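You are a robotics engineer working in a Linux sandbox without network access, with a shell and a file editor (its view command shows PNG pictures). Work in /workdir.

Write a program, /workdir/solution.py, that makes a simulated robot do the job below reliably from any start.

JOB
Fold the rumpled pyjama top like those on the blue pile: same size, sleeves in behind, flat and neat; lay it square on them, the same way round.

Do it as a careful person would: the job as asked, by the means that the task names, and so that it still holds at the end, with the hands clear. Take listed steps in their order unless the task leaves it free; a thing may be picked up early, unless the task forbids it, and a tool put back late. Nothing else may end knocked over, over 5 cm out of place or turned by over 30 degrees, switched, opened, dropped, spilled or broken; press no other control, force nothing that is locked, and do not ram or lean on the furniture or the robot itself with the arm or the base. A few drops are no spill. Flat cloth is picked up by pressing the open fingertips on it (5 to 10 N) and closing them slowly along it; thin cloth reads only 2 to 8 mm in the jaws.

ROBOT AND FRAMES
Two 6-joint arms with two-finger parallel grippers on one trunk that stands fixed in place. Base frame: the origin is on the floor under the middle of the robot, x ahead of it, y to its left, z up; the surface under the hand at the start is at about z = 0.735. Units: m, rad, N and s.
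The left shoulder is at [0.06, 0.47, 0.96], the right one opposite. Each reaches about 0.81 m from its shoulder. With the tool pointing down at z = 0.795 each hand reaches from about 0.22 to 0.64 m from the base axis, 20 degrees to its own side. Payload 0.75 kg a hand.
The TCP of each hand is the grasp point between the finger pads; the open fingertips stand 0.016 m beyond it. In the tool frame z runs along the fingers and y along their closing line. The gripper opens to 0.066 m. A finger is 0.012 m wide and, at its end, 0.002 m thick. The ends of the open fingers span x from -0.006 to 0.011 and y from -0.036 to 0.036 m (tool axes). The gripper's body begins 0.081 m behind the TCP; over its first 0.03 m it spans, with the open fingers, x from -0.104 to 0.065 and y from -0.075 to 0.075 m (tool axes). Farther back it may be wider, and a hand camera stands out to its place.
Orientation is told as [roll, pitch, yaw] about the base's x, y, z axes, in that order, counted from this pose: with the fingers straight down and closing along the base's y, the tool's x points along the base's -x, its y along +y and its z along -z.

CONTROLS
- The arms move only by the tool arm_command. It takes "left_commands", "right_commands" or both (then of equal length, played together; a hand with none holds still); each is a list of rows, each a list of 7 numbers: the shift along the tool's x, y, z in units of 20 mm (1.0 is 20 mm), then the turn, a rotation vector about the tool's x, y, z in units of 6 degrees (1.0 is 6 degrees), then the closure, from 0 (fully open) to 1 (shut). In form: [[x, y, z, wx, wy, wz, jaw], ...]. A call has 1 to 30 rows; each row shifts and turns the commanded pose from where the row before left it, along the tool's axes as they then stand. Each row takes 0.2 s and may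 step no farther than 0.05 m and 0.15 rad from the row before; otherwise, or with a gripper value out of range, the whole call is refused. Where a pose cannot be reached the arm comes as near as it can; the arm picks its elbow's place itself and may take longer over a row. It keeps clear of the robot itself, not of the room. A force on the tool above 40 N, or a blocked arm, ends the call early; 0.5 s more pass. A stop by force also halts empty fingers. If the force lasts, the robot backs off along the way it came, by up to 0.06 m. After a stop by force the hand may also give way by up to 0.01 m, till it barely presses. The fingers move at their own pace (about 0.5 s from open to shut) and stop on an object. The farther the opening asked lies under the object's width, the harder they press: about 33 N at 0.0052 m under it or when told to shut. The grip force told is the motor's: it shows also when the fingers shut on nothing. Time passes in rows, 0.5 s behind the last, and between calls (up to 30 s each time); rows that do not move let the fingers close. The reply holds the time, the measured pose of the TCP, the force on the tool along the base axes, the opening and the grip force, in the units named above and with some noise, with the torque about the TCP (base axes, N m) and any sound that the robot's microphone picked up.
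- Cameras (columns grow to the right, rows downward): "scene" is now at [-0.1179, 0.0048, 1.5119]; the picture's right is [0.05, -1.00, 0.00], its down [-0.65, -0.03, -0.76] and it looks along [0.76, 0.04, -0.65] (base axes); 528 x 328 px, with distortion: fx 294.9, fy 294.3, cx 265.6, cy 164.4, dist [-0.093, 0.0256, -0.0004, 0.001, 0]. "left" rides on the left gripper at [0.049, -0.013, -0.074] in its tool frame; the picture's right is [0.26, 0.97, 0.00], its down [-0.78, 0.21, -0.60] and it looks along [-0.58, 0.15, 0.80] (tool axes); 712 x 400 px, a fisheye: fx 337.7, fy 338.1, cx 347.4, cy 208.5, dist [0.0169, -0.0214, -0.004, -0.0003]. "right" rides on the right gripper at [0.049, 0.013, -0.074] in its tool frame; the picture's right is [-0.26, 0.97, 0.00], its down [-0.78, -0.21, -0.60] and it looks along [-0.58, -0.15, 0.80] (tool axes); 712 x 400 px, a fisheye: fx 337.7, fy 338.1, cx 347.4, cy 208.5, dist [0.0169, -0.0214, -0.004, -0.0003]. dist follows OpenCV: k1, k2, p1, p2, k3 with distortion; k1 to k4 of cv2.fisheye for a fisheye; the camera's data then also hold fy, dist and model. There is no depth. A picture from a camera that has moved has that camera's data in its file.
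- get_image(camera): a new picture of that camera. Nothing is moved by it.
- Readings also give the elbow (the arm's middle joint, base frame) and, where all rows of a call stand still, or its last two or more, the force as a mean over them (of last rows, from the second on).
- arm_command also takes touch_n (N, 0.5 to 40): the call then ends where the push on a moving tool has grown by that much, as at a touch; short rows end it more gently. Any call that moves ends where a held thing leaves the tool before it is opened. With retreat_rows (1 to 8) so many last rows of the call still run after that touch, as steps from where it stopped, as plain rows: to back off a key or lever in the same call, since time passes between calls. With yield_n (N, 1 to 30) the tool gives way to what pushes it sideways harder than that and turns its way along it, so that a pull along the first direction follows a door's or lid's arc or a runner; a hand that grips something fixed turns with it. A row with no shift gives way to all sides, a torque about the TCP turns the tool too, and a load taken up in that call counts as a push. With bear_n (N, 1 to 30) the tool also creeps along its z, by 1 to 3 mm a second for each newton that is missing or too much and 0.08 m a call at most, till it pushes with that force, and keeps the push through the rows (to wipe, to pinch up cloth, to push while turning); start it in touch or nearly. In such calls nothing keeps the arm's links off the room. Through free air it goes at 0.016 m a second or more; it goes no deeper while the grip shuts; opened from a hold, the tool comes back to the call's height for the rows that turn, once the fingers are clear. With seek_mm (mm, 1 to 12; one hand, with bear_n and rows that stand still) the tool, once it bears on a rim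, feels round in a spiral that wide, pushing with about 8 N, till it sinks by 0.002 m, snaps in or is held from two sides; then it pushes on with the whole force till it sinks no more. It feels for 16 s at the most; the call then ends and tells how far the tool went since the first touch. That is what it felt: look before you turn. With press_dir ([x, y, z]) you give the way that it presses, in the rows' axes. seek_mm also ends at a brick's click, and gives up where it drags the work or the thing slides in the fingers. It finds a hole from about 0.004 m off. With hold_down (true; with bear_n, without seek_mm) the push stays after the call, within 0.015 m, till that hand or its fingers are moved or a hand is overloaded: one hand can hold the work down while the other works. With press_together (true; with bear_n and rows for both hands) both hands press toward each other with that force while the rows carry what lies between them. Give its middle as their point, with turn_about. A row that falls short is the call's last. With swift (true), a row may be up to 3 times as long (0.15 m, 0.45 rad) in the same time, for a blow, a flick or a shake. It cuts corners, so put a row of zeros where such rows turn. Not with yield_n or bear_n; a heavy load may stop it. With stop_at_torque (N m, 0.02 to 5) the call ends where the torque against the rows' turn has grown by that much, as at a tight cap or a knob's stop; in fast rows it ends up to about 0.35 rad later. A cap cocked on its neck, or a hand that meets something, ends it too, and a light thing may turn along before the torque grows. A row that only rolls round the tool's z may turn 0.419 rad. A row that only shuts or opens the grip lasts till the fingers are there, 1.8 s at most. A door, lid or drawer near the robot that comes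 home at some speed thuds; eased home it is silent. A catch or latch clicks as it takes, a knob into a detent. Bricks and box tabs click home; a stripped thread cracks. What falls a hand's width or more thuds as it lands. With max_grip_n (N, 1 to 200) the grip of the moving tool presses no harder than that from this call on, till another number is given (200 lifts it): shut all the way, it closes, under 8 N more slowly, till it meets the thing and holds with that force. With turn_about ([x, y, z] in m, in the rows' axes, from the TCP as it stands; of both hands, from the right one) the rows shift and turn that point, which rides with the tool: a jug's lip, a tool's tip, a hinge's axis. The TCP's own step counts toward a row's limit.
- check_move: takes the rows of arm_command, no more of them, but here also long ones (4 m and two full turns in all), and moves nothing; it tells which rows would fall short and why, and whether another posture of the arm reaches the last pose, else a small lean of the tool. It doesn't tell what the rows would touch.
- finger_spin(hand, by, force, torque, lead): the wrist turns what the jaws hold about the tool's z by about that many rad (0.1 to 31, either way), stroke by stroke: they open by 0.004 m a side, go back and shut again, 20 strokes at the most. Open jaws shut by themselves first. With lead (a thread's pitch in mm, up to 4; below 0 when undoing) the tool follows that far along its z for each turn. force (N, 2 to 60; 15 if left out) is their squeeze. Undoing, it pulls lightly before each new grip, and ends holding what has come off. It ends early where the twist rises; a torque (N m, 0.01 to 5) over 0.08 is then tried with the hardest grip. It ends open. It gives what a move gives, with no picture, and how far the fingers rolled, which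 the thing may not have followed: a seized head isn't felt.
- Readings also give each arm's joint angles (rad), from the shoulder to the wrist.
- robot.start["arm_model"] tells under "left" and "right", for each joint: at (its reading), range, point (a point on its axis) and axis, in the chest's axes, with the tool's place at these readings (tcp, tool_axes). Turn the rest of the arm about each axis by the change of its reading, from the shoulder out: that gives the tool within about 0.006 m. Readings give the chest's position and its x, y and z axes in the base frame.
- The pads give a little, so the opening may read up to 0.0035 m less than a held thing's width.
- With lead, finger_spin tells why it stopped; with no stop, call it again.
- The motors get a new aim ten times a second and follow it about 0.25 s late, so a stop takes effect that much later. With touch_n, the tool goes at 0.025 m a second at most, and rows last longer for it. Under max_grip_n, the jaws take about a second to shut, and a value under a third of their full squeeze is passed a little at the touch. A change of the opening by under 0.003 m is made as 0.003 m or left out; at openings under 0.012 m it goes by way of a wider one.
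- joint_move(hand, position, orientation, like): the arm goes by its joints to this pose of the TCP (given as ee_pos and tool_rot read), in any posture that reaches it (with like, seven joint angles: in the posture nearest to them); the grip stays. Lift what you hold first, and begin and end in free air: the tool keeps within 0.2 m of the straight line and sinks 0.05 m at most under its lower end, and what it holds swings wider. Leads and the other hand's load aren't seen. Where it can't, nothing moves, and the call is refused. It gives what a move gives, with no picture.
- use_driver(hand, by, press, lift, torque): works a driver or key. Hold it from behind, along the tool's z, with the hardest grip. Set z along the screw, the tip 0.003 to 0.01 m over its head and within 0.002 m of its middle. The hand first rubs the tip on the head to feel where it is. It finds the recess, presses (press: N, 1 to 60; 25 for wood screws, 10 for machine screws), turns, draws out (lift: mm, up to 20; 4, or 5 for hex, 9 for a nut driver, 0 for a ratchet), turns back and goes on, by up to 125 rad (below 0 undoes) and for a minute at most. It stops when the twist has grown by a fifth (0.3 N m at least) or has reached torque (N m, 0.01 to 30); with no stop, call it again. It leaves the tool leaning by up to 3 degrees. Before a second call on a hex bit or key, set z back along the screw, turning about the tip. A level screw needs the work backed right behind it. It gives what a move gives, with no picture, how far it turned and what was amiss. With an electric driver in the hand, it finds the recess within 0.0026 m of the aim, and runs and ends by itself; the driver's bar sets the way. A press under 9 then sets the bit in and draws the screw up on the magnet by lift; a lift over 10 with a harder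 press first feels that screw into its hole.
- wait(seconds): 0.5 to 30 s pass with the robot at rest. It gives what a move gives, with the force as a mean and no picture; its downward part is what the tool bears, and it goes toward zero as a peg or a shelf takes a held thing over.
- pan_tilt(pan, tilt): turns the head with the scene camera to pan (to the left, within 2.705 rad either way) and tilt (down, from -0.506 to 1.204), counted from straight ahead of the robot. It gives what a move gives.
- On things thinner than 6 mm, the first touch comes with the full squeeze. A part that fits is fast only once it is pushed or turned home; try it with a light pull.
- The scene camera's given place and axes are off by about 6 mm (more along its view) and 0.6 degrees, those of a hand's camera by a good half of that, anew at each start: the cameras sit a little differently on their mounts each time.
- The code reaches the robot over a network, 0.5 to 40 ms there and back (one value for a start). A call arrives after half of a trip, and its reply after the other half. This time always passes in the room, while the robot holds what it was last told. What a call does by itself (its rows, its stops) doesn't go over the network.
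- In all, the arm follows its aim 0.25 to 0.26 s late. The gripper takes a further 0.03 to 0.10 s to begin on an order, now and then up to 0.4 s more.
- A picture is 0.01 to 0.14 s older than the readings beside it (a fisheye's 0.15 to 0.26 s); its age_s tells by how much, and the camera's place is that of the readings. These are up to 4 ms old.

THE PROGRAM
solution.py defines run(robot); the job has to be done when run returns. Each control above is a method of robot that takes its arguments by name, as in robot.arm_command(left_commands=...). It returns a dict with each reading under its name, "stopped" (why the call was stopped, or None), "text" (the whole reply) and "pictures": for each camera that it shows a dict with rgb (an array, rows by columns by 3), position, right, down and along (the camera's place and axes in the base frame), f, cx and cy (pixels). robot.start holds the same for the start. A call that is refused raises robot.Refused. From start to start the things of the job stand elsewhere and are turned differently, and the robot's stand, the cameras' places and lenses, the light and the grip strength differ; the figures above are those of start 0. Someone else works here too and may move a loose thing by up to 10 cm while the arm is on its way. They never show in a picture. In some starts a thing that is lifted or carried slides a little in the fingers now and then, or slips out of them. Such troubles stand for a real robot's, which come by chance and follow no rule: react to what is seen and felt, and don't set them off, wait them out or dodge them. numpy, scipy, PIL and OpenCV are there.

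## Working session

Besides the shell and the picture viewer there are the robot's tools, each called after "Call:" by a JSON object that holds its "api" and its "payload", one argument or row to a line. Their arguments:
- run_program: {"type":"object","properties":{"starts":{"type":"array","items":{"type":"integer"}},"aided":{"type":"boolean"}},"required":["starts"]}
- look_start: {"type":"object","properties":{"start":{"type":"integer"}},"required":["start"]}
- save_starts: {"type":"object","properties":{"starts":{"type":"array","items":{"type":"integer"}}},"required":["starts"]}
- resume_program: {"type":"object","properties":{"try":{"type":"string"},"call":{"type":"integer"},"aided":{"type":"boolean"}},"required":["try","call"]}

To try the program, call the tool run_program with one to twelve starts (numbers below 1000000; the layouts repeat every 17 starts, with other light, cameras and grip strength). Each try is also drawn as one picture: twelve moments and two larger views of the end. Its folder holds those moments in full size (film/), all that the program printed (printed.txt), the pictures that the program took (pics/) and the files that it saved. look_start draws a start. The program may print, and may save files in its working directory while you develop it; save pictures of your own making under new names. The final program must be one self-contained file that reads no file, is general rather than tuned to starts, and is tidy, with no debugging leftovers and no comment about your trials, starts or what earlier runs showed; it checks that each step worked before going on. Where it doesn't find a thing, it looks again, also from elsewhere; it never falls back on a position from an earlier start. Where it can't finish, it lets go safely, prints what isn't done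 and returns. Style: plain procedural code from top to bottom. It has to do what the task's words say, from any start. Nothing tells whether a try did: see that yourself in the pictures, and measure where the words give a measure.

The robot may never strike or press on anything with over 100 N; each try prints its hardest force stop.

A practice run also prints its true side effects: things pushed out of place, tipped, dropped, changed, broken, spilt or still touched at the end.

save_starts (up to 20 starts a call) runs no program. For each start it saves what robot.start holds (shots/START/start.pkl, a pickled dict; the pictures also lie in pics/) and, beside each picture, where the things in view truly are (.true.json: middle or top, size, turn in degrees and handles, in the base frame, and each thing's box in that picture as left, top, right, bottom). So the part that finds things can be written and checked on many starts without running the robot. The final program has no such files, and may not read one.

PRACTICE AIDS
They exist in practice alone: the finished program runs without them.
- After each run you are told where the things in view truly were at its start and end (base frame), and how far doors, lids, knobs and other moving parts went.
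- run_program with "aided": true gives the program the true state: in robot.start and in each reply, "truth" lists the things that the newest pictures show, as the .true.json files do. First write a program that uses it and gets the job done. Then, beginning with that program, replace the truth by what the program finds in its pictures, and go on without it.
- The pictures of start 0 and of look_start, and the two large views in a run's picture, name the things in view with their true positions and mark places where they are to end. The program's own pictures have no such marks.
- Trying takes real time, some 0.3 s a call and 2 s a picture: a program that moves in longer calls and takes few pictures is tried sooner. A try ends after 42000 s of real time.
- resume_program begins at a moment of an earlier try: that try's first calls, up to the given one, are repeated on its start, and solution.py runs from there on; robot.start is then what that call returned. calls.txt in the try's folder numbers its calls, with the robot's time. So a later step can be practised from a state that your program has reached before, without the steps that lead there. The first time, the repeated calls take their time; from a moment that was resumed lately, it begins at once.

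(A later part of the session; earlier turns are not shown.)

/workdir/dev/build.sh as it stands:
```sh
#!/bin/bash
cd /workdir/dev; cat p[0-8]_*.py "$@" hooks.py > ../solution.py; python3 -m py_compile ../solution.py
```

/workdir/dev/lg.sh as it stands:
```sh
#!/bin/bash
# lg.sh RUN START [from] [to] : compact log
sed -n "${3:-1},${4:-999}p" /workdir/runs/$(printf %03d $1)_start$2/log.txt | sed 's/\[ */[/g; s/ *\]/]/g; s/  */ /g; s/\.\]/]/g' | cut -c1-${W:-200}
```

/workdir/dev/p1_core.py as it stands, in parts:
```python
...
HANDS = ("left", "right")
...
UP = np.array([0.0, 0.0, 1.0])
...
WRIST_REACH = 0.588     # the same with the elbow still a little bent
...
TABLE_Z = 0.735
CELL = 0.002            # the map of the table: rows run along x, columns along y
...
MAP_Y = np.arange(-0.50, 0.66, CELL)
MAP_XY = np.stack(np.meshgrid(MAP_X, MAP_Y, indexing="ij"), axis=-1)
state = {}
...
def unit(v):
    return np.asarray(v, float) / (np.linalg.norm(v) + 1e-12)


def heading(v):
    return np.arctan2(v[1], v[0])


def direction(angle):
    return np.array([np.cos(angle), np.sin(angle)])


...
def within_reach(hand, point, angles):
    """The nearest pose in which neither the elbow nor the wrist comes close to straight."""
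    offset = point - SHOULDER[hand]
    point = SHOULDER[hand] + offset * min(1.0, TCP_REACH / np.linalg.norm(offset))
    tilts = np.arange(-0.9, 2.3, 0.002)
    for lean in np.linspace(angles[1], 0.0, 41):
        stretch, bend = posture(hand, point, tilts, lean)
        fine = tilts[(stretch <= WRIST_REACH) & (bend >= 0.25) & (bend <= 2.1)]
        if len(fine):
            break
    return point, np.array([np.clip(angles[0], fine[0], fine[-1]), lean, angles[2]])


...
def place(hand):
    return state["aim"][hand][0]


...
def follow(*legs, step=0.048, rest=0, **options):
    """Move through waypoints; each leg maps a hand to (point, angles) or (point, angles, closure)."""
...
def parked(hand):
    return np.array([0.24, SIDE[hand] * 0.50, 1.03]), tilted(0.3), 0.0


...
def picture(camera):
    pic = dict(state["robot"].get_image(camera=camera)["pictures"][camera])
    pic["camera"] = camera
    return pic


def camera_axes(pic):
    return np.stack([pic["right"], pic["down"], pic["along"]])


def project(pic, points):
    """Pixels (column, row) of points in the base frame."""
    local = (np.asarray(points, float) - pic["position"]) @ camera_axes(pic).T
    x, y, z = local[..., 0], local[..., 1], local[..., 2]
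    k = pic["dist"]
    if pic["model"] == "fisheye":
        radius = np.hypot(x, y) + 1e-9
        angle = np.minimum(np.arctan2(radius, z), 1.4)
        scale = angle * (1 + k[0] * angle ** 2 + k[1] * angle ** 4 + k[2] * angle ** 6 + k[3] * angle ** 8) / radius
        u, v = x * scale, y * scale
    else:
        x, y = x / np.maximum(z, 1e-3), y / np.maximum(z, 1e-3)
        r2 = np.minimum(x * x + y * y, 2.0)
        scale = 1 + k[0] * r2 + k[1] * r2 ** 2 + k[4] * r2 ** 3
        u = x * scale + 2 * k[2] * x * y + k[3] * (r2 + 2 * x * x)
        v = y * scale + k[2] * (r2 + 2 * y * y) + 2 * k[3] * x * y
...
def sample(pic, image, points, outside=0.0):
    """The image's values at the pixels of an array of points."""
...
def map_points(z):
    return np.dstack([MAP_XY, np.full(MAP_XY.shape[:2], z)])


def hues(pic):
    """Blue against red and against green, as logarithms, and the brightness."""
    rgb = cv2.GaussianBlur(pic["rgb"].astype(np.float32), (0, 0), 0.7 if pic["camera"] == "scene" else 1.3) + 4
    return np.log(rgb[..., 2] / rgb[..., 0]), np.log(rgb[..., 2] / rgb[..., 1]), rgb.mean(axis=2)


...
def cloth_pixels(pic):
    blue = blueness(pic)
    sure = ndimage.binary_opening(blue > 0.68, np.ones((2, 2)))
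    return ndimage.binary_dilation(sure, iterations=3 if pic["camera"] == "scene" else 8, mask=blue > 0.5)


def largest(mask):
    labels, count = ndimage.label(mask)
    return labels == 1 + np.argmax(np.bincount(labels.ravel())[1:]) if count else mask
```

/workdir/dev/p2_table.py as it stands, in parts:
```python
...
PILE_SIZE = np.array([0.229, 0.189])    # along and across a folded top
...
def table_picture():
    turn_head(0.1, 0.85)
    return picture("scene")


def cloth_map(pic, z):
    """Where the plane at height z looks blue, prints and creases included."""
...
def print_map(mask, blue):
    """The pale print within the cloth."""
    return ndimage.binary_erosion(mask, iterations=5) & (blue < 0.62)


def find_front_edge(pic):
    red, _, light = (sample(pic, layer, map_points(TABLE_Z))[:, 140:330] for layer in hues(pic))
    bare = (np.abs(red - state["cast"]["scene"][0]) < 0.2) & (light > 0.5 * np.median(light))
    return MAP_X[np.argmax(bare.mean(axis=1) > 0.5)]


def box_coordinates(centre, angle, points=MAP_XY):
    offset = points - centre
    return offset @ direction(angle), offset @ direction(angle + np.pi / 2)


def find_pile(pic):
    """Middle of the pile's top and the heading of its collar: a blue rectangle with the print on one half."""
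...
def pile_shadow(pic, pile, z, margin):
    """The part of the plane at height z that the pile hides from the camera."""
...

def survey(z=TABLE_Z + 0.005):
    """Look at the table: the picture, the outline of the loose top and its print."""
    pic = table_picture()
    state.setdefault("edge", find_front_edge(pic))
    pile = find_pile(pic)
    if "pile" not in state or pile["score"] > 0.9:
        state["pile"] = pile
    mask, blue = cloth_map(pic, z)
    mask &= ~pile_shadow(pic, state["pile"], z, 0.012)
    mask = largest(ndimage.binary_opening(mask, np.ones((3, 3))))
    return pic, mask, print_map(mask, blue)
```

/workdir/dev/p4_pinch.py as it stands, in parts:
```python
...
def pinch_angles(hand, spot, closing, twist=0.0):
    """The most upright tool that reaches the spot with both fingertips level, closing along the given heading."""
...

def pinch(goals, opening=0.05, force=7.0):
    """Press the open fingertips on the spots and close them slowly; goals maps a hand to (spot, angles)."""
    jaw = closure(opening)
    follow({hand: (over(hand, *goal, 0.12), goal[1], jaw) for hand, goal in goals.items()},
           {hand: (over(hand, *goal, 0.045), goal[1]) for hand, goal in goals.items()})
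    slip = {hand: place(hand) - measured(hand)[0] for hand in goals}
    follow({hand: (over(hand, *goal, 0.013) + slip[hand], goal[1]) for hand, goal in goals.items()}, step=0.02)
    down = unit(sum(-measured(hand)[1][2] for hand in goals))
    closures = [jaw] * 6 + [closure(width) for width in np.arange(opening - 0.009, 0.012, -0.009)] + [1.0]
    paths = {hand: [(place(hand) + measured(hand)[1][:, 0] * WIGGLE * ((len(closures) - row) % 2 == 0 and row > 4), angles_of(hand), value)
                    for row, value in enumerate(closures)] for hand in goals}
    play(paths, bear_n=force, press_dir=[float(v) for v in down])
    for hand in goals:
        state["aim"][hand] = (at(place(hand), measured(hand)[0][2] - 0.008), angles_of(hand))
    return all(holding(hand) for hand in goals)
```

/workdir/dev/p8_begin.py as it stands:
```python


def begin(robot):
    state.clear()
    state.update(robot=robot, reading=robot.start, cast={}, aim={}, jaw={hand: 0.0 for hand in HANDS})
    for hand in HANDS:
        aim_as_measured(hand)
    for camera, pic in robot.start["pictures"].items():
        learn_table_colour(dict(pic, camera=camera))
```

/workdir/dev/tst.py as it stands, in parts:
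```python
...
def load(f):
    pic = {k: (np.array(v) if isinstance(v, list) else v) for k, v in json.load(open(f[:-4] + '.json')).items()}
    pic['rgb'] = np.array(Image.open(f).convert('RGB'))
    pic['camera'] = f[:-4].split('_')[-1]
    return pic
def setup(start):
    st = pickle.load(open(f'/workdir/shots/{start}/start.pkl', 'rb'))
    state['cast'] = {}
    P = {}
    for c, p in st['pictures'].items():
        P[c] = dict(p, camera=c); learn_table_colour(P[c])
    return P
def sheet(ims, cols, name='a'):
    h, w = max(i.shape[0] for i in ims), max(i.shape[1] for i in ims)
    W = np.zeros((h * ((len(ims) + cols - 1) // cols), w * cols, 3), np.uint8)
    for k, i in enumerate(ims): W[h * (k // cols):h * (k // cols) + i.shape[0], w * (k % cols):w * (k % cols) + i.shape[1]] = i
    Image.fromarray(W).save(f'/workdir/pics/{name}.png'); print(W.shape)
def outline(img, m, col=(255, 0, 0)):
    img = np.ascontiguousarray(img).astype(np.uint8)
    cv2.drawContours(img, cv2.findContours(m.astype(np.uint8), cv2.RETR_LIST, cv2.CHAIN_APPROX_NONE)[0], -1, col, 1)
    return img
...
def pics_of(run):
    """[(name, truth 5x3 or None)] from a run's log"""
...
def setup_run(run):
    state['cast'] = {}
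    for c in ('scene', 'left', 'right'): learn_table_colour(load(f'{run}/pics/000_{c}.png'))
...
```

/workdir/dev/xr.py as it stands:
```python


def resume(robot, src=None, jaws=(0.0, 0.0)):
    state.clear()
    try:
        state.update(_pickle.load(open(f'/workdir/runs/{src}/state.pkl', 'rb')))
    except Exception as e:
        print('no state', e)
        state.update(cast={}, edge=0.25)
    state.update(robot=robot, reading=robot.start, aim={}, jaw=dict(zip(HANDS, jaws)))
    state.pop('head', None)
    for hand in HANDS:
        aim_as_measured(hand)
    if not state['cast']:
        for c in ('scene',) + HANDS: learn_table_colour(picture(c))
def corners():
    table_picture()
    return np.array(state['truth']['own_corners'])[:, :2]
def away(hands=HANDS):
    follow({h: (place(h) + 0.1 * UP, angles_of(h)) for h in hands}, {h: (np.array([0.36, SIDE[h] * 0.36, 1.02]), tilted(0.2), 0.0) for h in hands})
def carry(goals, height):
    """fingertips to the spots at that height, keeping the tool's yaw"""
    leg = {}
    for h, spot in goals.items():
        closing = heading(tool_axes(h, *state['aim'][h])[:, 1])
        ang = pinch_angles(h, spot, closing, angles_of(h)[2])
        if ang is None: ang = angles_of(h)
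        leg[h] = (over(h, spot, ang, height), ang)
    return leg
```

```bash
cd /workdir/dev; W=260 ./lg.sh 12 5; python3 mont.py 12 scene,left,right 1 99 150,60,440,240 1.85 3
```

```text
 87.4 858 #2 pic ['071_scene'] [[0.309, 0.073, 0.739], [0.603, 0.135, 0.737], [0.662, -0.164, 0.736], [0.336, -0.27, 0.751]] [0.527, -0.256, 0.756] 0.81
 91.4 861 #3 17 l[0.341 0.069 0.802] e[17. 16. 6] F[2. 15. 4] w36.1 q4=-0.0 r[0.38 -0.152 0.802] e[18. -24. 6] F[5. -15. 4] w35.9 q4=-0.0
 92.7 869 #4 3 l[0.334 0.071 0.756] e[27. 34. -3] F[5. -9. -5] w36.1 q4=-0.0 r[0.377 -0.156 0.757] e[34. -52. -1] F[-1. -1. -4] w35.9 q4=-0.0 !! stopped in row 3 (right hand): the force on the tool passed its limit at 40 N (the readings are from after the stop
 95.0 901 #5 9 l[0.339 0.067 0.753] e[5. -4. -2] F[-8. 12. 9] w4.0 q4=-0.0 r[0.383 -0.153 0.751] e[6. 3. -6] F[-3. -5. 11] w0.0 q4=-0.1
 95.0 901 < pinch ({left:([0.323 0.055], [-0. 0. -0.357]), right:([0.362 -0.13], [-0. 0. 0.935])}) -> False
 96.0 919 #6 2 l[0.341 0.072 0.768] e[3. 16. -23] F[-8. 22. -3] w3.3 q4=-0.0 r[0.384 -0.151 0.765] e[8. -26. -26] F[2. -19. -12] w0.0 q4=-0.0
 96.0 920 #7 pic ['077_scene'] [[0.33, 0.078, 0.744], [0.593, 0.137, 0.737], [0.661, -0.163, 0.736], [0.326, -0.274, 0.749]] [0.519, -0.258, 0.757] 0.8
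 96.0 921 #8 pic ['078_left'] [[0.33, 0.078, 0.744], [0.593, 0.137, 0.737], [0.661, -0.163, 0.736], [0.326, -0.274, 0.749]] [0.519, -0.258, 0.757] 0.8
 96.0 922 #9 pic ['079_right'] [[0.33, 0.078, 0.744], [0.593, 0.137, 0.737], [0.661, -0.163, 0.736], [0.326, -0.274, 0.749]] [0.519, -0.258, 0.757] 0.8
 97.6 944 #10 5 l[0.418 0.084 0.761] e[7. 12. 2] F[-15. 27. 6] w3.3 q4=-0.0 r[0.463 -0.131 0.757] e[13. -22. -2] F[-10. -27. 2] w0.0 q4=-0.0
 97.6 944 #11 pic ['081_scene'] [[0.407, 0.089, 0.742], [0.594, 0.137, 0.737], [0.661, -0.163, 0.736], [0.313, -0.247, 0.747]] [0.516, -0.261, 0.759] 0.73
 97.6 945 #12 pic ['082_left'] [[0.407, 0.089, 0.742], [0.594, 0.137, 0.737], [0.661, -0.163, 0.736], [0.312, -0.247, 0.747]] [0.516, -0.261, 0.759] 0.73
 97.6 946 #13 pic ['083_right'] [[0.407, 0.089, 0.742], [0.594, 0.137, 0.737], [0.661, -0.163, 0.736], [0.313, -0.247, 0.747]] [0.516, -0.261, 0.759] 0.73
 98.6 956 #14 1 l[0.42 0.083 0.76] e[8. 12. 1] F[-9. 22. 6] w33.4 q4=-0.0 r[0.465 -0.13 0.756] e[15. -21. -3] F[-1. -21. 2] w33.0 q4=-0.0
 99.5 964 #15 2 l[0.433 0.089 0.807] e[2. 13. -22] F[-6. 16. -5] w33.4 q4=-0.0 r[0.478 -0.131 0.802] e[9. -26. -27] F[2. -16. -9] w33.0 q4=-0.0
 99.5 965 #16 pic ['086_left'] [[0.4, 0.093, 0.747], [0.586, 0.141, 0.737], [0.66, -0.161, 0.736], [0.31, -0.248, 0.744]] [0.516, -0.26, 0.758] 0.73
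 99.5 966 #17 pic ['087_right'] [[0.4, 0.093, 0.747], [0.586, 0.141, 0.737], [0.66, -0.161, 0.736], [0.31, -0.248, 0.744]] [0.516, -0.26, 0.758] 0.73
 102.9 969 #18 14 l[0.362 0.359 1.011] e[2. -1. -9] F[10. -4. 1] w66.0 q4=0.0 r[0.359 -0.357 1.013] e[-1. 3. -7] F[10. 5. 3] w66.0 q4=0.0
 102.9 970 #19 pic ['090_scene'] [[0.4, 0.093, 0.747], [0.586, 0.141, 0.737], [0.66, -0.161, 0.736], [0.31, -0.248, 0.744]] [0.516, -0.26, 0.758] 0.73
(1608, 1332) 11
```

View /workdir/pics/a.png

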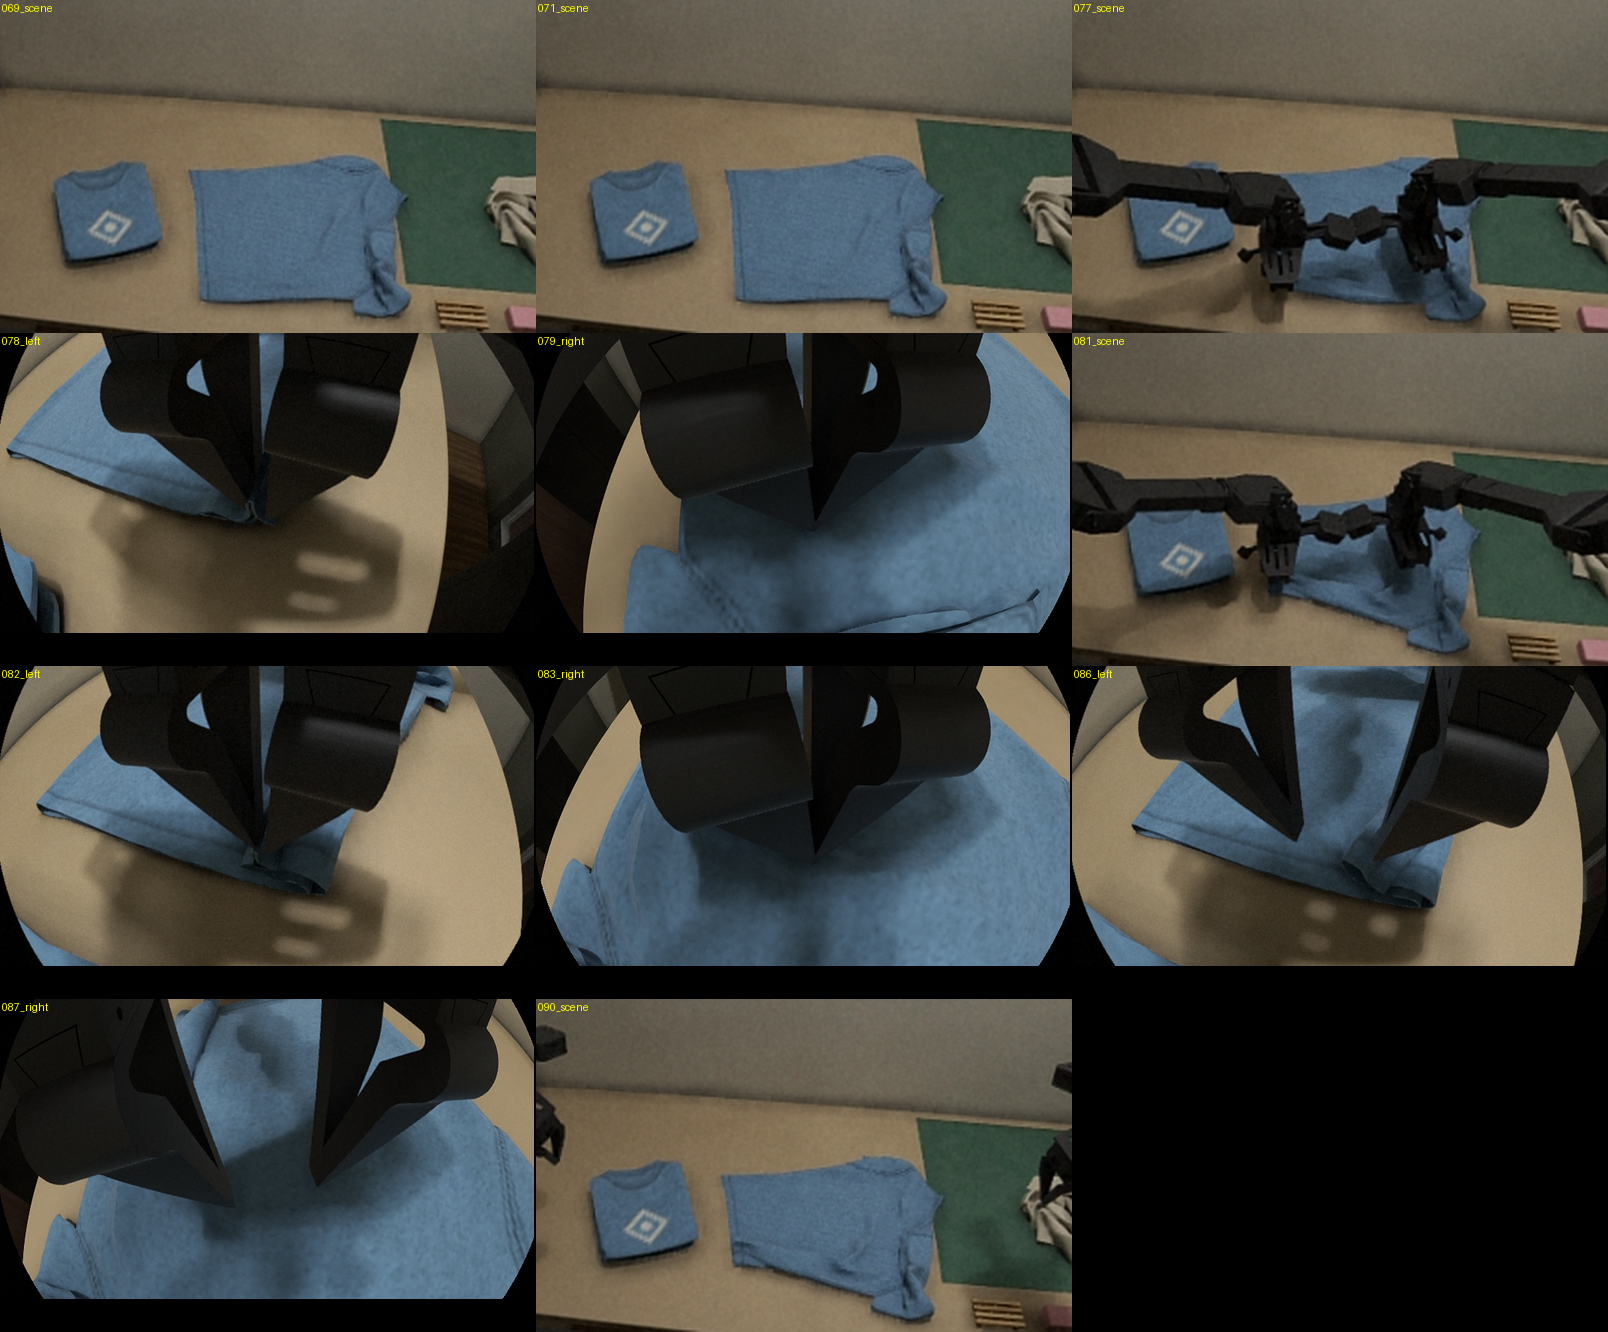

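```bash
cd /workdir/dev
python3 - <<'E'
s=open('p4_pinch.py').read()
s=s.replace("force=7.0):","force=7.0, pace=0.009):").replace("np.arange(opening - 0.009, 0.012, -0.009)","np.arange(opening - pace, 0.012, -pace)")
open('p4_pinch.py','w').write(s)
E
cat > x3.py <<'E'


TRACE = ['pinch']
def run(robot):
    resume(robot, '011_start5')
    C = corners()
    v = unit(C[1] - C[0]); u = np.array([v[1], -v[0]])
    for across, inn, opening, force, pace in [(0.06, 0.015, 0.05, 7, 0.009), (0.2, 0.015, 0.05, 7, 0.004), (0.13, 0.015, 0.04, 4, 0.005), (0.06, 0.015, 0.06, 12, 0.005), (0.2, 0.003, 0.05, 7, 0.005)]:
        s = C[0] + inn * u + across * v
        ang = pinch_angles('left', s, heading(v))
        pinch({'left': (s, ang)}, opening, force, pace)
        p = place('left').copy()
        follow({'left': (p + 0.075 * UP, ang)})
        picture('left')
        follow({'left': (p + 0.015 * UP, ang)}, {'left': (p + 0.015 * UP, ang, 0.2)}, {'left': (p + 0.08 * UP, ang)})
        picture('left')
    away(['left'])
    corners()
E
./build.sh xr.py x3.py
```

```text
(no output)
```

Call:
{"api": "resume_program", "payload": {
  "try": "011_start5",
  "call": 55,
  "aided": true
}}

```text
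start 5: the program ran to its end; ended at 137 s after 39 calls; force stops 0; side effects: none; picture: runs/013_start5/film.png
truly, at the start (base frame, m): rumpled pyjama top middle [0.477, 0.055, 0.757], its own corners (two of the hem, then the upper outer ends) [[0.44, 0.014, 0.738], [0.478, 0.062, 0.737], [0.531, 0.012, 0.736], [0.39, 0.143, 0.737]], the middle of its top edge [0.505, 0.106, 0.737], 22% lying open; folded pyjama top middle [0.475, 0.272, 0.766], turned -67.0 degrees; folded pyjama top middle [0.482, 0.28, 0.745], turned -70.0 degrees; slatted drainer middle [0.32, -0.355, 0.744], turned 0.0 degrees
truly, at the end (base frame, m): rumpled pyjama top middle [0.47, -0.085, 0.743], its own corners (two of the hem, then the upper outer ends) [[0.342, 0.1, 0.737], [0.513, 0.147, 0.737], [0.644, -0.126, 0.736], [0.318, -0.237, 0.751]], the middle of its top edge [0.519, -0.236, 0.758], 72% lying open; pink soap middle [0.32, -0.47, 0.747], turned 0.0 degrees; folded pyjama top middle [0.475, 0.272, 0.766], turned -67.0 degrees; folded pyjama top middle [0.482, 0.28, 0.745], turned -70.0 degrees; soap dish middle [0.32, -0.595, 0.75], turned 0.0 degrees; slatted drainer middle [0.32, -0.355, 0.744], turned 0.0 degrees; soap lid middle [0.32, -0.72, 0.759], turned 0.0 degrees
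```

```bash
cd /workdir/dev; W=110 ./lg.sh 13 5 | grep -v pic; python3 mont.py 13 left 60 199 - 0.56 4
```

```text
 91.4 4 #3 15 l[0.381 0.075 0.803] e[10. 7. 7] F[3. -3. 4] w49.1 q4=-0.0
 92.6 8 #4 3 l[0.371 0.07 0.763] e[9. 9. 6] F[-6. 8. 3] w49.1 q4=-0.0
 95.3 40 #5 11 l[0.373 0.066 0.754] e[11. 4. -4] F[-5. 7. 11] w3.7 q4=-0.0
 95.3 40 < pinch ({left:([0.371 0.071], [-0. 0. -0.454])}, 0.050, 7, 0.009) -> True
 96.2 52 #6 2 l[0.367 0.074 0.798] e[5. 12. -23] F[-2. 1. -6] w3.7 q4=-0.0
 98.2 69 #8 5 l[0.367 0.073 0.802] e[6. 11. -24] F[-0. 2. -6] w52.6 q4=-0.0
 99.9 71 #10 6 l[0.516 0.105 0.798] e[8. 8. 2] F[-6. 3. 4] w49.5 q4=-0.0
 100.8 71 #11 2 l[0.511 0.097 0.764] e[11. 7. 2] F[5. -4. 3] w49.5 q4=-0.0
 104.5 116 #12 16 l[0.512 0.093 0.754] e[11. 4. -9] F[-5. 4. 10] w3.7 q4=-0.0
 104.5 116 < pinch ({left:([0.508 0.1], [-0. 0. -0.672])}, 0.050, 7, 0.004) -> True
 105.5 127 #13 2 l[0.503 0.101 0.789] e[3. 11. -31] F[-3. 2. -7] w3.7 q4=-0.0
 107.4 145 #15 5 l[0.505 0.099 0.793] e[5. 10. -32] F[-1. 1. -6] w52.8 q4=-0.0
 108.8 146 #17 4 l[0.45 0.087 0.799] e[10. 4. 3] F[3. -2. 5] w40.0 q4=-0.0
 109.7 147 #18 2 l[0.44 0.085 0.763] e[10. 6. 2] F[4. -3. 4] w40.0 q4=-0.0
 112.6 172 #19 12 l[0.439 0.082 0.754] e[10. 4. -8] F[-2. 1. 8] w3.7 q4=-0.0
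 112.6 172 < pinch ({left:([0.439 0.085], [-0. 0. -0.57])}, 0.040, 4, 0.005) -> True
 113.5 186 #20 2 l[0.432 0.09 0.798] e[2. 12. -23] F[-1. 2. -6] w3.5 q4=-0.0
 115.3 200 #22 5 l[0.432 0.09 0.804] e[2. 12. -21] F[-2. 2. -6] w52.8 q4=-0.0
 116.6 204 #24 4 l[0.381 0.074 0.799] e[9. 6. 3] F[2. -3. 4] w60.5 q4=-0.0
 117.6 205 #25 2 l[0.372 0.069 0.763] e[10. 6. 2] F[-5. 7. 3] w60.5 q4=-0.0
 121.8 241 #26 16 l[0.373 0.063 0.753] e[12. 1. -8] F[-6. 7. 14] w4.4 q4=-0.0
 121.8 241 < pinch ({left:([0.371 0.071], [-0. 0. -0.454])}, 0.060, 12, 0.005) -> True
 122.7 251 #27 2 l[0.365 0.074 0.796] e[3. 12. -25] F[-1. 2. -7] w4.4 q4=-0.0
 124.5 265 #29 5 l[0.366 0.074 0.798] e[4. 12. -27] F[-1. 3. -6] w52.6 q4=-0.0
 126.2 267 #31 6 l[0.512 0.113 0.796] e[7. 4. 0] F[4. -4. 4] w49.5 q4=-0.0
 127.1 268 #32 2 l[0.508 0.112 0.764] e[9. 7. 1] F[4. -2. 4] w49.5 q4=-0.0
 130.9 305 #33 14 l[0.508 0.11 0.753] e[9. 5. -10] F[-17. 14. 11] w3.7 q4=-0.0
 130.9 305 < pinch ({left:([0.505 0.111], [-0. 0. -0.685])}, 0.050, 7, 0.005) -> True
 131.9 315 #34 2 l[0.501 0.116 0.792] e[2. 11. -28] F[-1. 2. -6] w3.7 q4=-0.0
 134.0 330 #36 5 l[0.499 0.117 0.798] e[-0. 13. -27] F[-2. 2. -6] w52.6 q4=-0.0
 136.8 333 #38 11 l[0.365 0.362 1.013] e[5. 2. -7] F[10. -4. 1] w64.7 q4=-0.0
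(1592, 672) 10
```

View /workdir/pics/a.png

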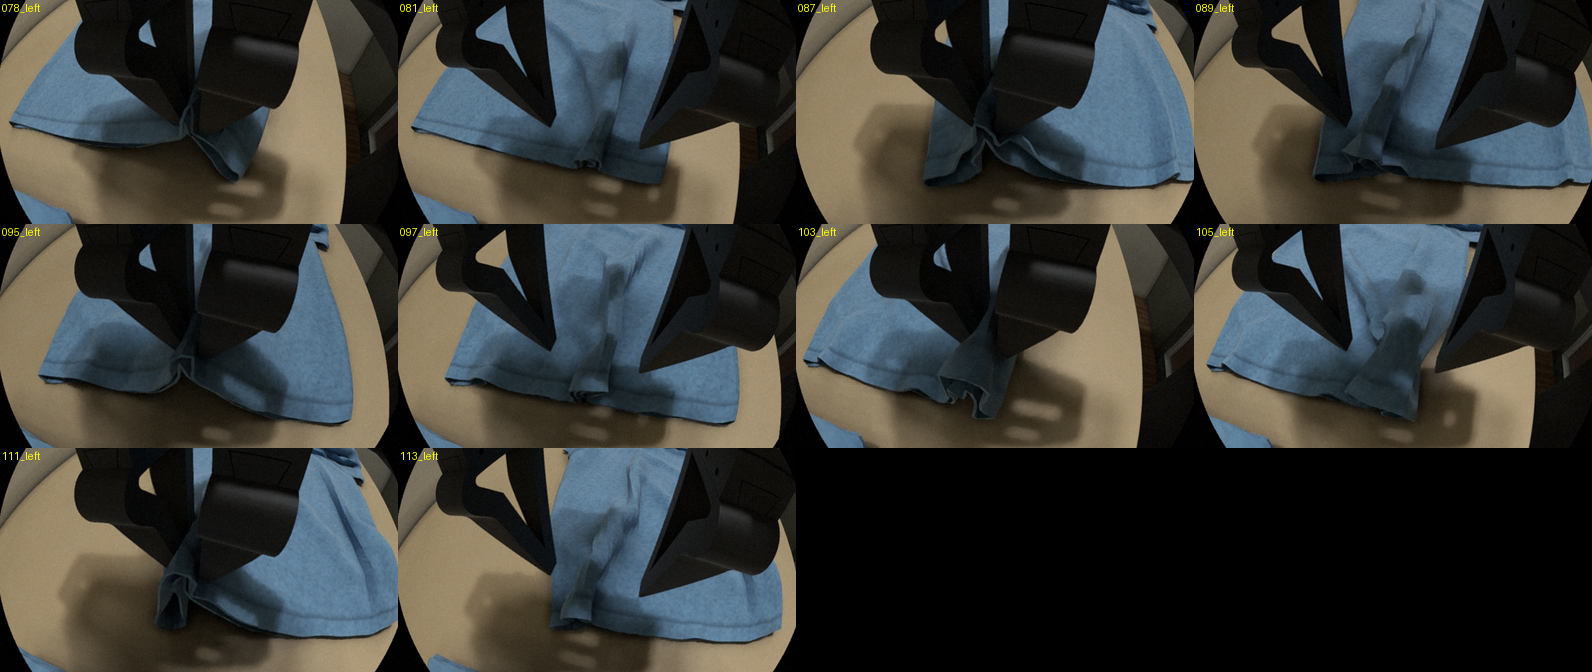

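```bash
cd /workdir/dev
cat > /tmp/h.py <<'E'
exec(open('/workdir/dev/tst.py').read())
HALF=np.array([(0,-0.015),(0.03,-0.012),(0.055,0),(0.145,-0.035),(0.245,-0.095),(0.195,-0.18),(0.15,-0.16),(0.15,-0.42)])
poly=np.vstack([HALF,HALF[::-1]*[-1,1]])
ims=[]
for s,n in [(6,'046'),(5,'047'),(7,'047'),(5,'065')]:
    run=f'/workdir/runs/011_start{s}'
    T=dict(pics_of(run))[n+'_scene']; pic=load(f'{run}/pics/{n}_scene.png')
    print(np.linalg.norm(T[:,None,:2]-T[None,:,:2],axis=-1))
    if n=='065':
        v=unit(T[1,:2]-T[0,:2]); u=np.array([v[1],-v[0]]); o=(T[0,:2]+T[1,:2])/2+0.42*u
    else:
        o=T[4,:2]; d=T[2,:2]-o
        sg=np.sign(np.cross(T[1,:2]-o,d)); u=-direction(heading(d)-sg*np.arctan2(0.245,0.095)); v=np.array([u[1],-u[0]])
    b,a=np.meshgrid(np.arange(0.05,-0.47,-0.0008),np.arange(-0.3,0.3,0.0008),indexing='ij')
    v=np.array([u[1],-u[0]])
    P=np.dstack([o+b[...,None]*u+a[...,None]*v,np.full(a.shape,0.738)])
    im=sample(pic,pic['rgb'],P); im=np.clip(im*200/np.percentile(im,85),0,255).astype(np.uint8)
    cv2.polylines(im,[np.column_stack([(poly[:,0]+0.3)/0.0008,(0.05-poly[:,1])/0.0008]).astype(np.int32)],True,(255,0,0),1)
    ims.append(im)
sheet(ims,2)
E
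python3 /tmp/h.py 2>&1 | grep -v Warn
```

```text
  sg=np.sign(np.cross(T[1,:2]-o,d)); u=-direction(heading(d)-sg*np.arctan2(0.245,0.095)); v=np.array([u[1],-u[0]])
[[0.    0.274 0.182 0.325 0.175]
 [0.274 0.    0.339 0.514 0.448]
 [0.182 0.339 0.    0.489 0.261]
 [0.325 0.514 0.489 0.    0.263]
 [0.175 0.448 0.261 0.263 0.   ]]
[[0.    0.235 0.137 0.284 0.167]
 [0.235 0.    0.25  0.476 0.397]
 [0.137 0.25  0.    0.405 0.262]
 [0.284 0.476 0.405 0.    0.158]
 [0.167 0.397 0.262 0.158 0.   ]]
[[0.    0.316 0.113 0.337 0.17 ]
 [0.316 0.    0.346 0.469 0.446]
 [0.113 0.346 0.    0.45  0.261]
 [0.337 0.469 0.45  0.    0.232]
 [0.17  0.446 0.261 0.232 0.   ]]
[[0.    0.3   0.425 0.344 0.395]
 [0.3   0.    0.305 0.485 0.398]
 [0.425 0.305 0.    0.343 0.163]
 [0.344 0.485 0.343 0.    0.192]
 [0.395 0.398 0.163 0.192 0.   ]]
(1300, 1500, 3)
```

View /workdir/pics/a.png

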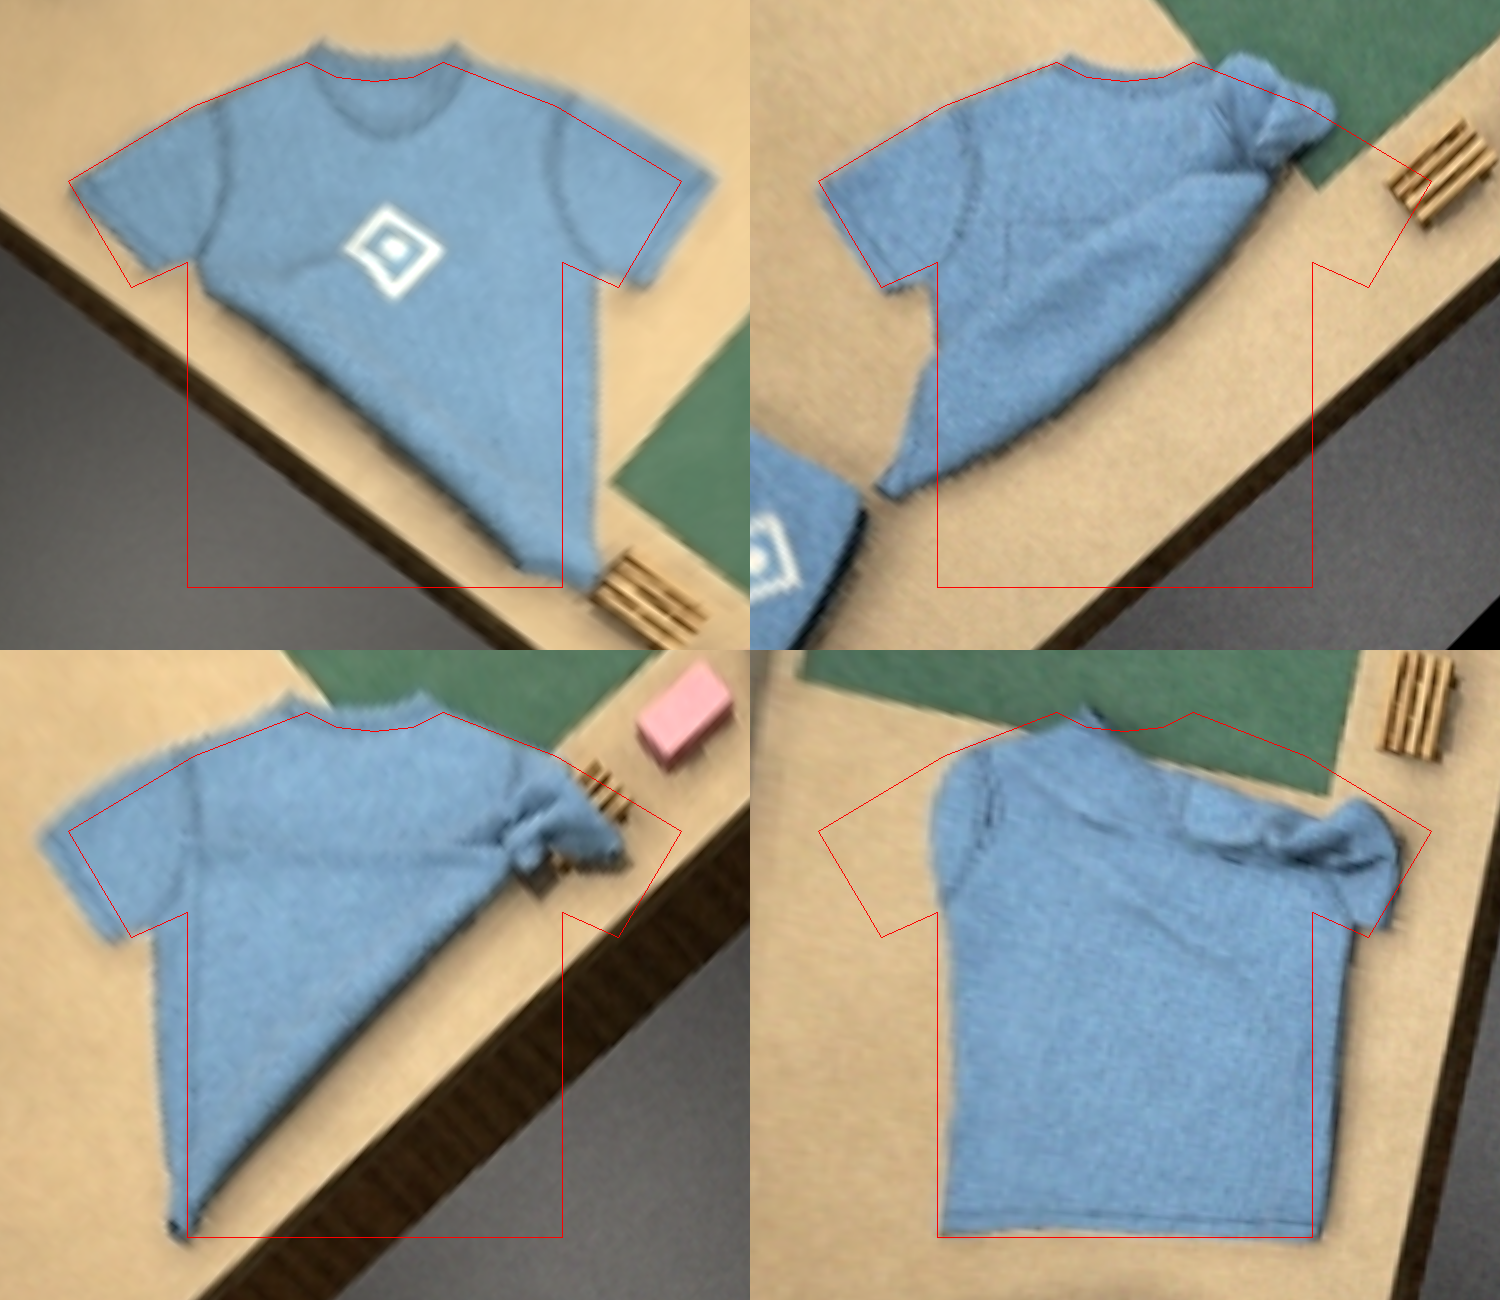

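```bash
cd /workdir/dev; python3 - <<'E'
s=open('p1_core.py').read()
s=s.replace("""        fine = tilts[(stretch <= WRIST_REACH) & (bend >= 0.25) & (bend <= 2.1)]
""","""        fine = tilts[(stretch <= WRIST_REACH) & (np.hypot(bend, lean) >= 0.25) & (bend >= 0) & (bend <= 2.1)]
""")
s=s.replace('''    pic["camera"] = camera
    return pic
''','''    pic["camera"] = camera
    if camera == "scene":
        pic["given"] = dict(pic)
        pic = remounted(pic, state["mount"])
    return pic


def remounted(pic, error):
    """The picture with its camera turned and shifted on its mount."""
    axes = camera_axes(pic["given"])
    right, down, along = Rotation.from_rotvec(error[:3]).as_matrix() @ axes
    return dict(pic, right=right, down=down, along=along, position=pic["given"]["position"] + error[3:] @ axes)


def add_sighting(pic, seen, found):
    """Correct the scene camera's mount with a point that it saw at one place and a hand found at another."""
    state["sightings"].append((pic, project(pic, seen), found))

    def misfit(error):
        pixels = [(project(remounted(view, error), point) - pixel) / 1.5 for view, pixel, point in state["sightings"]]
        return np.hstack([*pixels, error[:3] / 0.012, error[3:] / 0.007])
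    state["mount"] = optimize.least_squares(misfit, state["mount"], loss="soft_l1", x_scale=0.01).x
''')
open('p1_core.py','w').write(s)
s=open('p8_begin.py').read()
s=s.replace("cast={}, aim={}, jaw={hand: 0.0 for hand in HANDS})","cast={}, aim={}, jaw={hand: 0.0 for hand in HANDS},\n                 mount=np.zeros(6), sightings=[])")
open('p8_begin.py','w').write(s)
s=open('tst.py').read()
s=s.replace("    state['cast'] = {}\n","    state.update(cast={}, mount=np.zeros(6), sightings=[])\n")
s=s.replace("    pic['camera'] = f[:-4].split('_')[-1]\n","    pic['camera'] = f[:-4].split('_')[-1]; pic['given'] = dict(pic)\n")
open('tst.py','w').write(s)
E
cat > p2b_fit.py <<'E'


# ---------------------------------------------------------------- the shape of the top

LENGTH, BODY, FOLD_LINE = 0.42, 0.15, PILE_SIZE[1] / 2      # BODY and FOLD_LINE are counted from the middle
PRINT_SPOT = (0.0, -0.152)
# One half of the outline, as (to the left, toward the collar) from the nape, with the name of the stretch before it.
OPEN_SHAPE = [((0.0, 0.0), ""), ((0.03, 0.002), "neck"), ((0.05, 0.012), "neck"), ((0.065, 0.0), "neck"),
              ((0.145, -0.036), "shoulder"), ((0.245, -0.098), "sleeve"), ((0.193, -0.178), "sleeve"),
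              ((BODY, -0.165), "sleeve"), ((BODY, -LENGTH), "side"), ((0.0, -LENGTH), "hem")]
STRIP_SHAPE = OPEN_SHAPE[:4] + [((FOLD_LINE, -0.014), "shoulder"), ((FOLD_LINE, -LENGTH), "side"), ((0.0, -LENGTH), "hem")]


def on_top(fit, points):
    """Table positions of points given as (to the left, toward the collar) from the nape."""
    axes = np.stack([direction(fit["angle"] + np.pi / 2), direction(fit["angle"])])
    return fit["nape"] + (np.asarray(points) * fit["scale"]) @ axes


def in_top(fit, points):
    along, across = box_coordinates(fit["nape"], fit["angle"], points)
    return np.stack([across, along], axis=-1) / fit["scale"]


def lookup(layer, points):
    cells = (np.asarray(points) - MAP_XY[0, 0]) / CELL
    return ndimage.map_coordinates(np.asarray(layer, np.float32), np.moveaxis(cells, -1, 0), order=1, mode="nearest")


def outline_samples(shape):
    """Points along both halves of an outline, their outward normals and their (name, side)."""
    points, normals, names = [], [], []
    for (start, _), (end, name) in zip(shape, shape[1:]):
        edge = np.subtract(end, start)
        count = int(np.ceil(np.linalg.norm(edge) / 0.008))
        for share in (np.arange(count) + 0.5) / count:
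            for side in (1, -1):
                points.append((start + share * edge) * [side, 1])
                normals.append(unit([-edge[1], edge[0]]) * [side, 1])
                names.append((name, side))
    return np.array(points), np.array(normals), names


def rough_fits(mask, shape, angles):
    """The best place of the shape for each angle, as (score, angle, nape)."""
    half = np.array([point for point, _ in shape])
    polygon = np.vstack([half, half[::-1] * [-1, 1]]) + [0.0, 0.2]
    image, step = mask[::2, ::2].astype(np.float32), 2 * CELL
    for angle in angles:
        corners = on_top({"nape": 0.0, "angle": angle, "scale": 1.0}, polygon) / step + 75
        inside = cv2.fillPoly(np.zeros((151, 151), np.uint8), [np.round(corners[:, ::-1]).astype(np.int32)], 1)
        depth = ndimage.distance_transform_edt(inside) - ndimage.distance_transform_edt(1 - inside)
        kernel = np.clip(depth / 2, -1, 1) * np.clip(2 - np.abs(depth) / 3, 0, 1) + 0.3 * inside
        score = cv2.filter2D(image, -1, kernel.astype(np.float32), borderType=cv2.BORDER_CONSTANT)
        row, column = np.unravel_index(score.argmax(), score.shape)
        yield score.max(), angle, MAP_XY[2 * row, 2 * column] + 0.2 * direction(angle)


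def fit_top(mask, shape=OPEN_SHAPE, near_angle=None):
    """Where the top lies, and for each (name, side) how much of that stretch of its outline shows."""
    angles = np.radians(np.arange(0, 360, 5)) if near_angle is None else near_angle + np.radians(np.arange(-30, 31, 5))
    depth = CELL * ndimage.gaussian_filter(ndimage.distance_transform_edt(mask) - ndimage.distance_transform_edt(~mask), 1)
    points, normals, names = outline_samples(shape)

    def as_fit(values):
        return {"nape": values[:2], "angle": values[2], "scale": values[3:]}

    def showing(values, tolerance):
        inner, rim, outer = (lookup(depth, on_top(as_fit(values), points + way * normals)) for way in (-0.008, 0, 0.008))
        return (np.abs(rim) < tolerance) & (inner - outer > 0.009)

    fits = []
    for _, angle, nape in sorted(rough_fits(mask, shape, angles), key=lambda fit: -fit[0])[:6]:
        values = np.array([*nape, angle, 1.0, 1.0])
        for tolerance in (0.02, 0.012, 0.008):
            rim = points[showing(values, tolerance)]
            values = optimize.least_squares(
                lambda v: np.hstack([lookup(depth, on_top(as_fit(v), rim)) / 0.004, (v[3:] - 1) / 0.012]),
                values, loss="soft_l1", diff_step=1e-3, x_scale=[0.01, 0.01, 0.05, 0.05, 0.05], max_nfev=15).x
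        shown = showing(values, 0.013)
        parts = {part: np.mean([seen for seen, name in zip(shown, names) if name == part]) for part in set(names)}
        fits.append(dict(as_fit(values), score=showing(values, 0.008).mean(), shows=parts))
    return max(fits, key=lambda fit: fit["score"])


def tip_of(mask, way, radius=0.035):
    """The cloth's farthest point in a direction, and the middle of the cloth around that point."""
    cloth = MAP_XY[mask]
    tip = cloth[np.argmax(cloth @ way)]
    return tip, cloth[np.linalg.norm(cloth - tip, axis=1) < radius].mean(axis=0)
E
python3 - <<'E'
s=open('/workdir/dev/p2_table.py').read()
a=s.index('def survey(')
s=s[:a]+'''def find_right_limit(pic):
    """The left end of the small things that stand to the right: they differ sharply from their surroundings."""
    light = np.clip(sample(pic, hues(pic)[2], map_points(TABLE_Z)), 0, 255).astype(np.uint8)
    around = cv2.medianBlur(light, 21).astype(float)
    busy = ndimage.uniform_filter((np.abs(light - around) > 0.2 * around).astype(float), 7) > 0.3
    busy &= ~ndimage.binary_dilation(cloth_map(pic, TABLE_Z)[0], iterations=12)
    busy &= (np.abs(MAP_XY[..., 0] - state["edge"] - 0.22) < 0.2) & (MAP_XY[..., 1] < 0)
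    return max(MAP_XY[busy][:, 1], default=MAP_Y[0])


def survey(z=TABLE_Z + 0.003):
    """With the hands out of the way, look at the table: the picture, the outline of the loose top and its print."""
    follow({hand: parked(hand) for hand in HANDS})
    pic = table_picture()
    state["edge"] = find_front_edge(pic)
    pile = find_pile(pic)
    if "pile" not in state or pile["score"] > 1.0:
        state["pile"] = pile
    mask, blue = cloth_map(pic, z)
    mask &= ~pile_shadow(pic, state["pile"], z, 0.012)
    mask = largest(ndimage.binary_opening(mask, np.ones((3, 3))))
    return {"pic": pic, "mask": mask, "print": print_map(mask, blue), "z": z}
'''
open('/workdir/dev/p2_table.py','w').write(s)
E
mv p2b_fit.py p2_zfit.py
cat >> tst.py <<'E'
def map_image(pic, z=0.738, points=None):
    im = sample(pic, pic['rgb'], map_points(z) if points is None else points)
    return np.clip(im * min(2.5, 200 / np.percentile(im, 88)), 0, 255).astype(np.uint8)
def cellxy(p): return np.round((np.asarray(p)[..., ::-1] - MAP_XY[0, 0, ::-1]) / CELL).astype(np.int32)
def draw_fit(im, fit, shape=None, col=(255, 0, 0)):
    half = np.array([p for p, _ in shape or OPEN_SHAPE])
    cv2.polylines(im, [cellxy(on_top(fit, np.vstack([half, half[::-1] * [-1, 1]])))], True, col, 1)
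def upright(im, text=''):
    im = np.ascontiguousarray(im[::-1, ::-1][50:, 130:520])
    for k, t in enumerate(text.split('\n')): cv2.putText(im, t, (3, 13 + 14 * k), 0, 0.42, (0, 0, 0))
    return im
def shows(fit): return f"{fit['score']:.2f} s{fit['scale'].round(2)}\n" + '\n'.join(' '.join(f"{n[:3]}{fit['shows'].get((n, s), 0):.1f}" for n in ('neck', 'shoulder', 'sleeve', 'side', 'hem')) for s in (1, -1))
E
cat > /tmp/h.py <<'E'
exec(open('/workdir/dev/tst.py').read())
import time
ims=[]
for s,n,hang in [(6,'046',0),(5,'047',0),(7,'047',0),(5,'065',0),(2,'065',0),(6,'039',1),(5,'040',1),(7,'040',1),(2,'058',1)]:
    run=f'/workdir/runs/011_start{s}'; setup_run(run)
    state.update({k:v for k,v in pickle.load(open(run+'/state.pkl','rb')).items() if k in('pile','edge')})
    pic=load(f'{run}/pics/{n}_scene.png')
    if hang:
        P=np.dstack([np.full(MAP_XY.shape[:2],0.5),MAP_XY[...,1],1.21+0.3-MAP_XY[...,0]])
        mask=largest(ndimage.binary_fill_holes(sample(pic,cloth_pixels(pic),P)>0.5)); im=map_image(pic,points=P)
    else:
        mask,blue=cloth_map(pic,0.738); mask&=~pile_shadow(pic,state['pile'],0.738,0.012); mask=largest(mask); im=map_image(pic)
    t=time.time(); fit=fit_top(mask); print(time.time()-t)
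    im=outline(im,mask,(255,255,0)); draw_fit(im,fit); ims.append(upright(im,shows(fit)))
sheet(ims,4)
for s in range(12):
    run=f'/workdir/runs/010_start{s}'; setup_run(run); pic=load(run+'/pics/003_scene.png'); state['edge']=find_front_edge(pic); print(s,round(state['edge'],3),round(find_right_limit(pic),3),end='; ')
E
python3 /tmp/h.py
```

```text
0.37595081329345703
0.36999034881591797
0.36408472061157227
0.37529468536376953
0.3778400421142578
0.3714268207550049
0.3713850975036621
0.37987852096557617
0.37274599075317383
(990, 1560, 3)
0 0.238 -0.278; 1 0.246 -0.288; 2 0.25 -0.266; 3 0.246 -0.278; 4 0.298 -0.218; 5 0.238 -0.274; 6 0.25 -0.286; 7 0.302 -0.216; 8 0.232 -0.274; 9 0.252 -0.278; 10 0.24 -0.262; 11 0.254 -0.29; 
```

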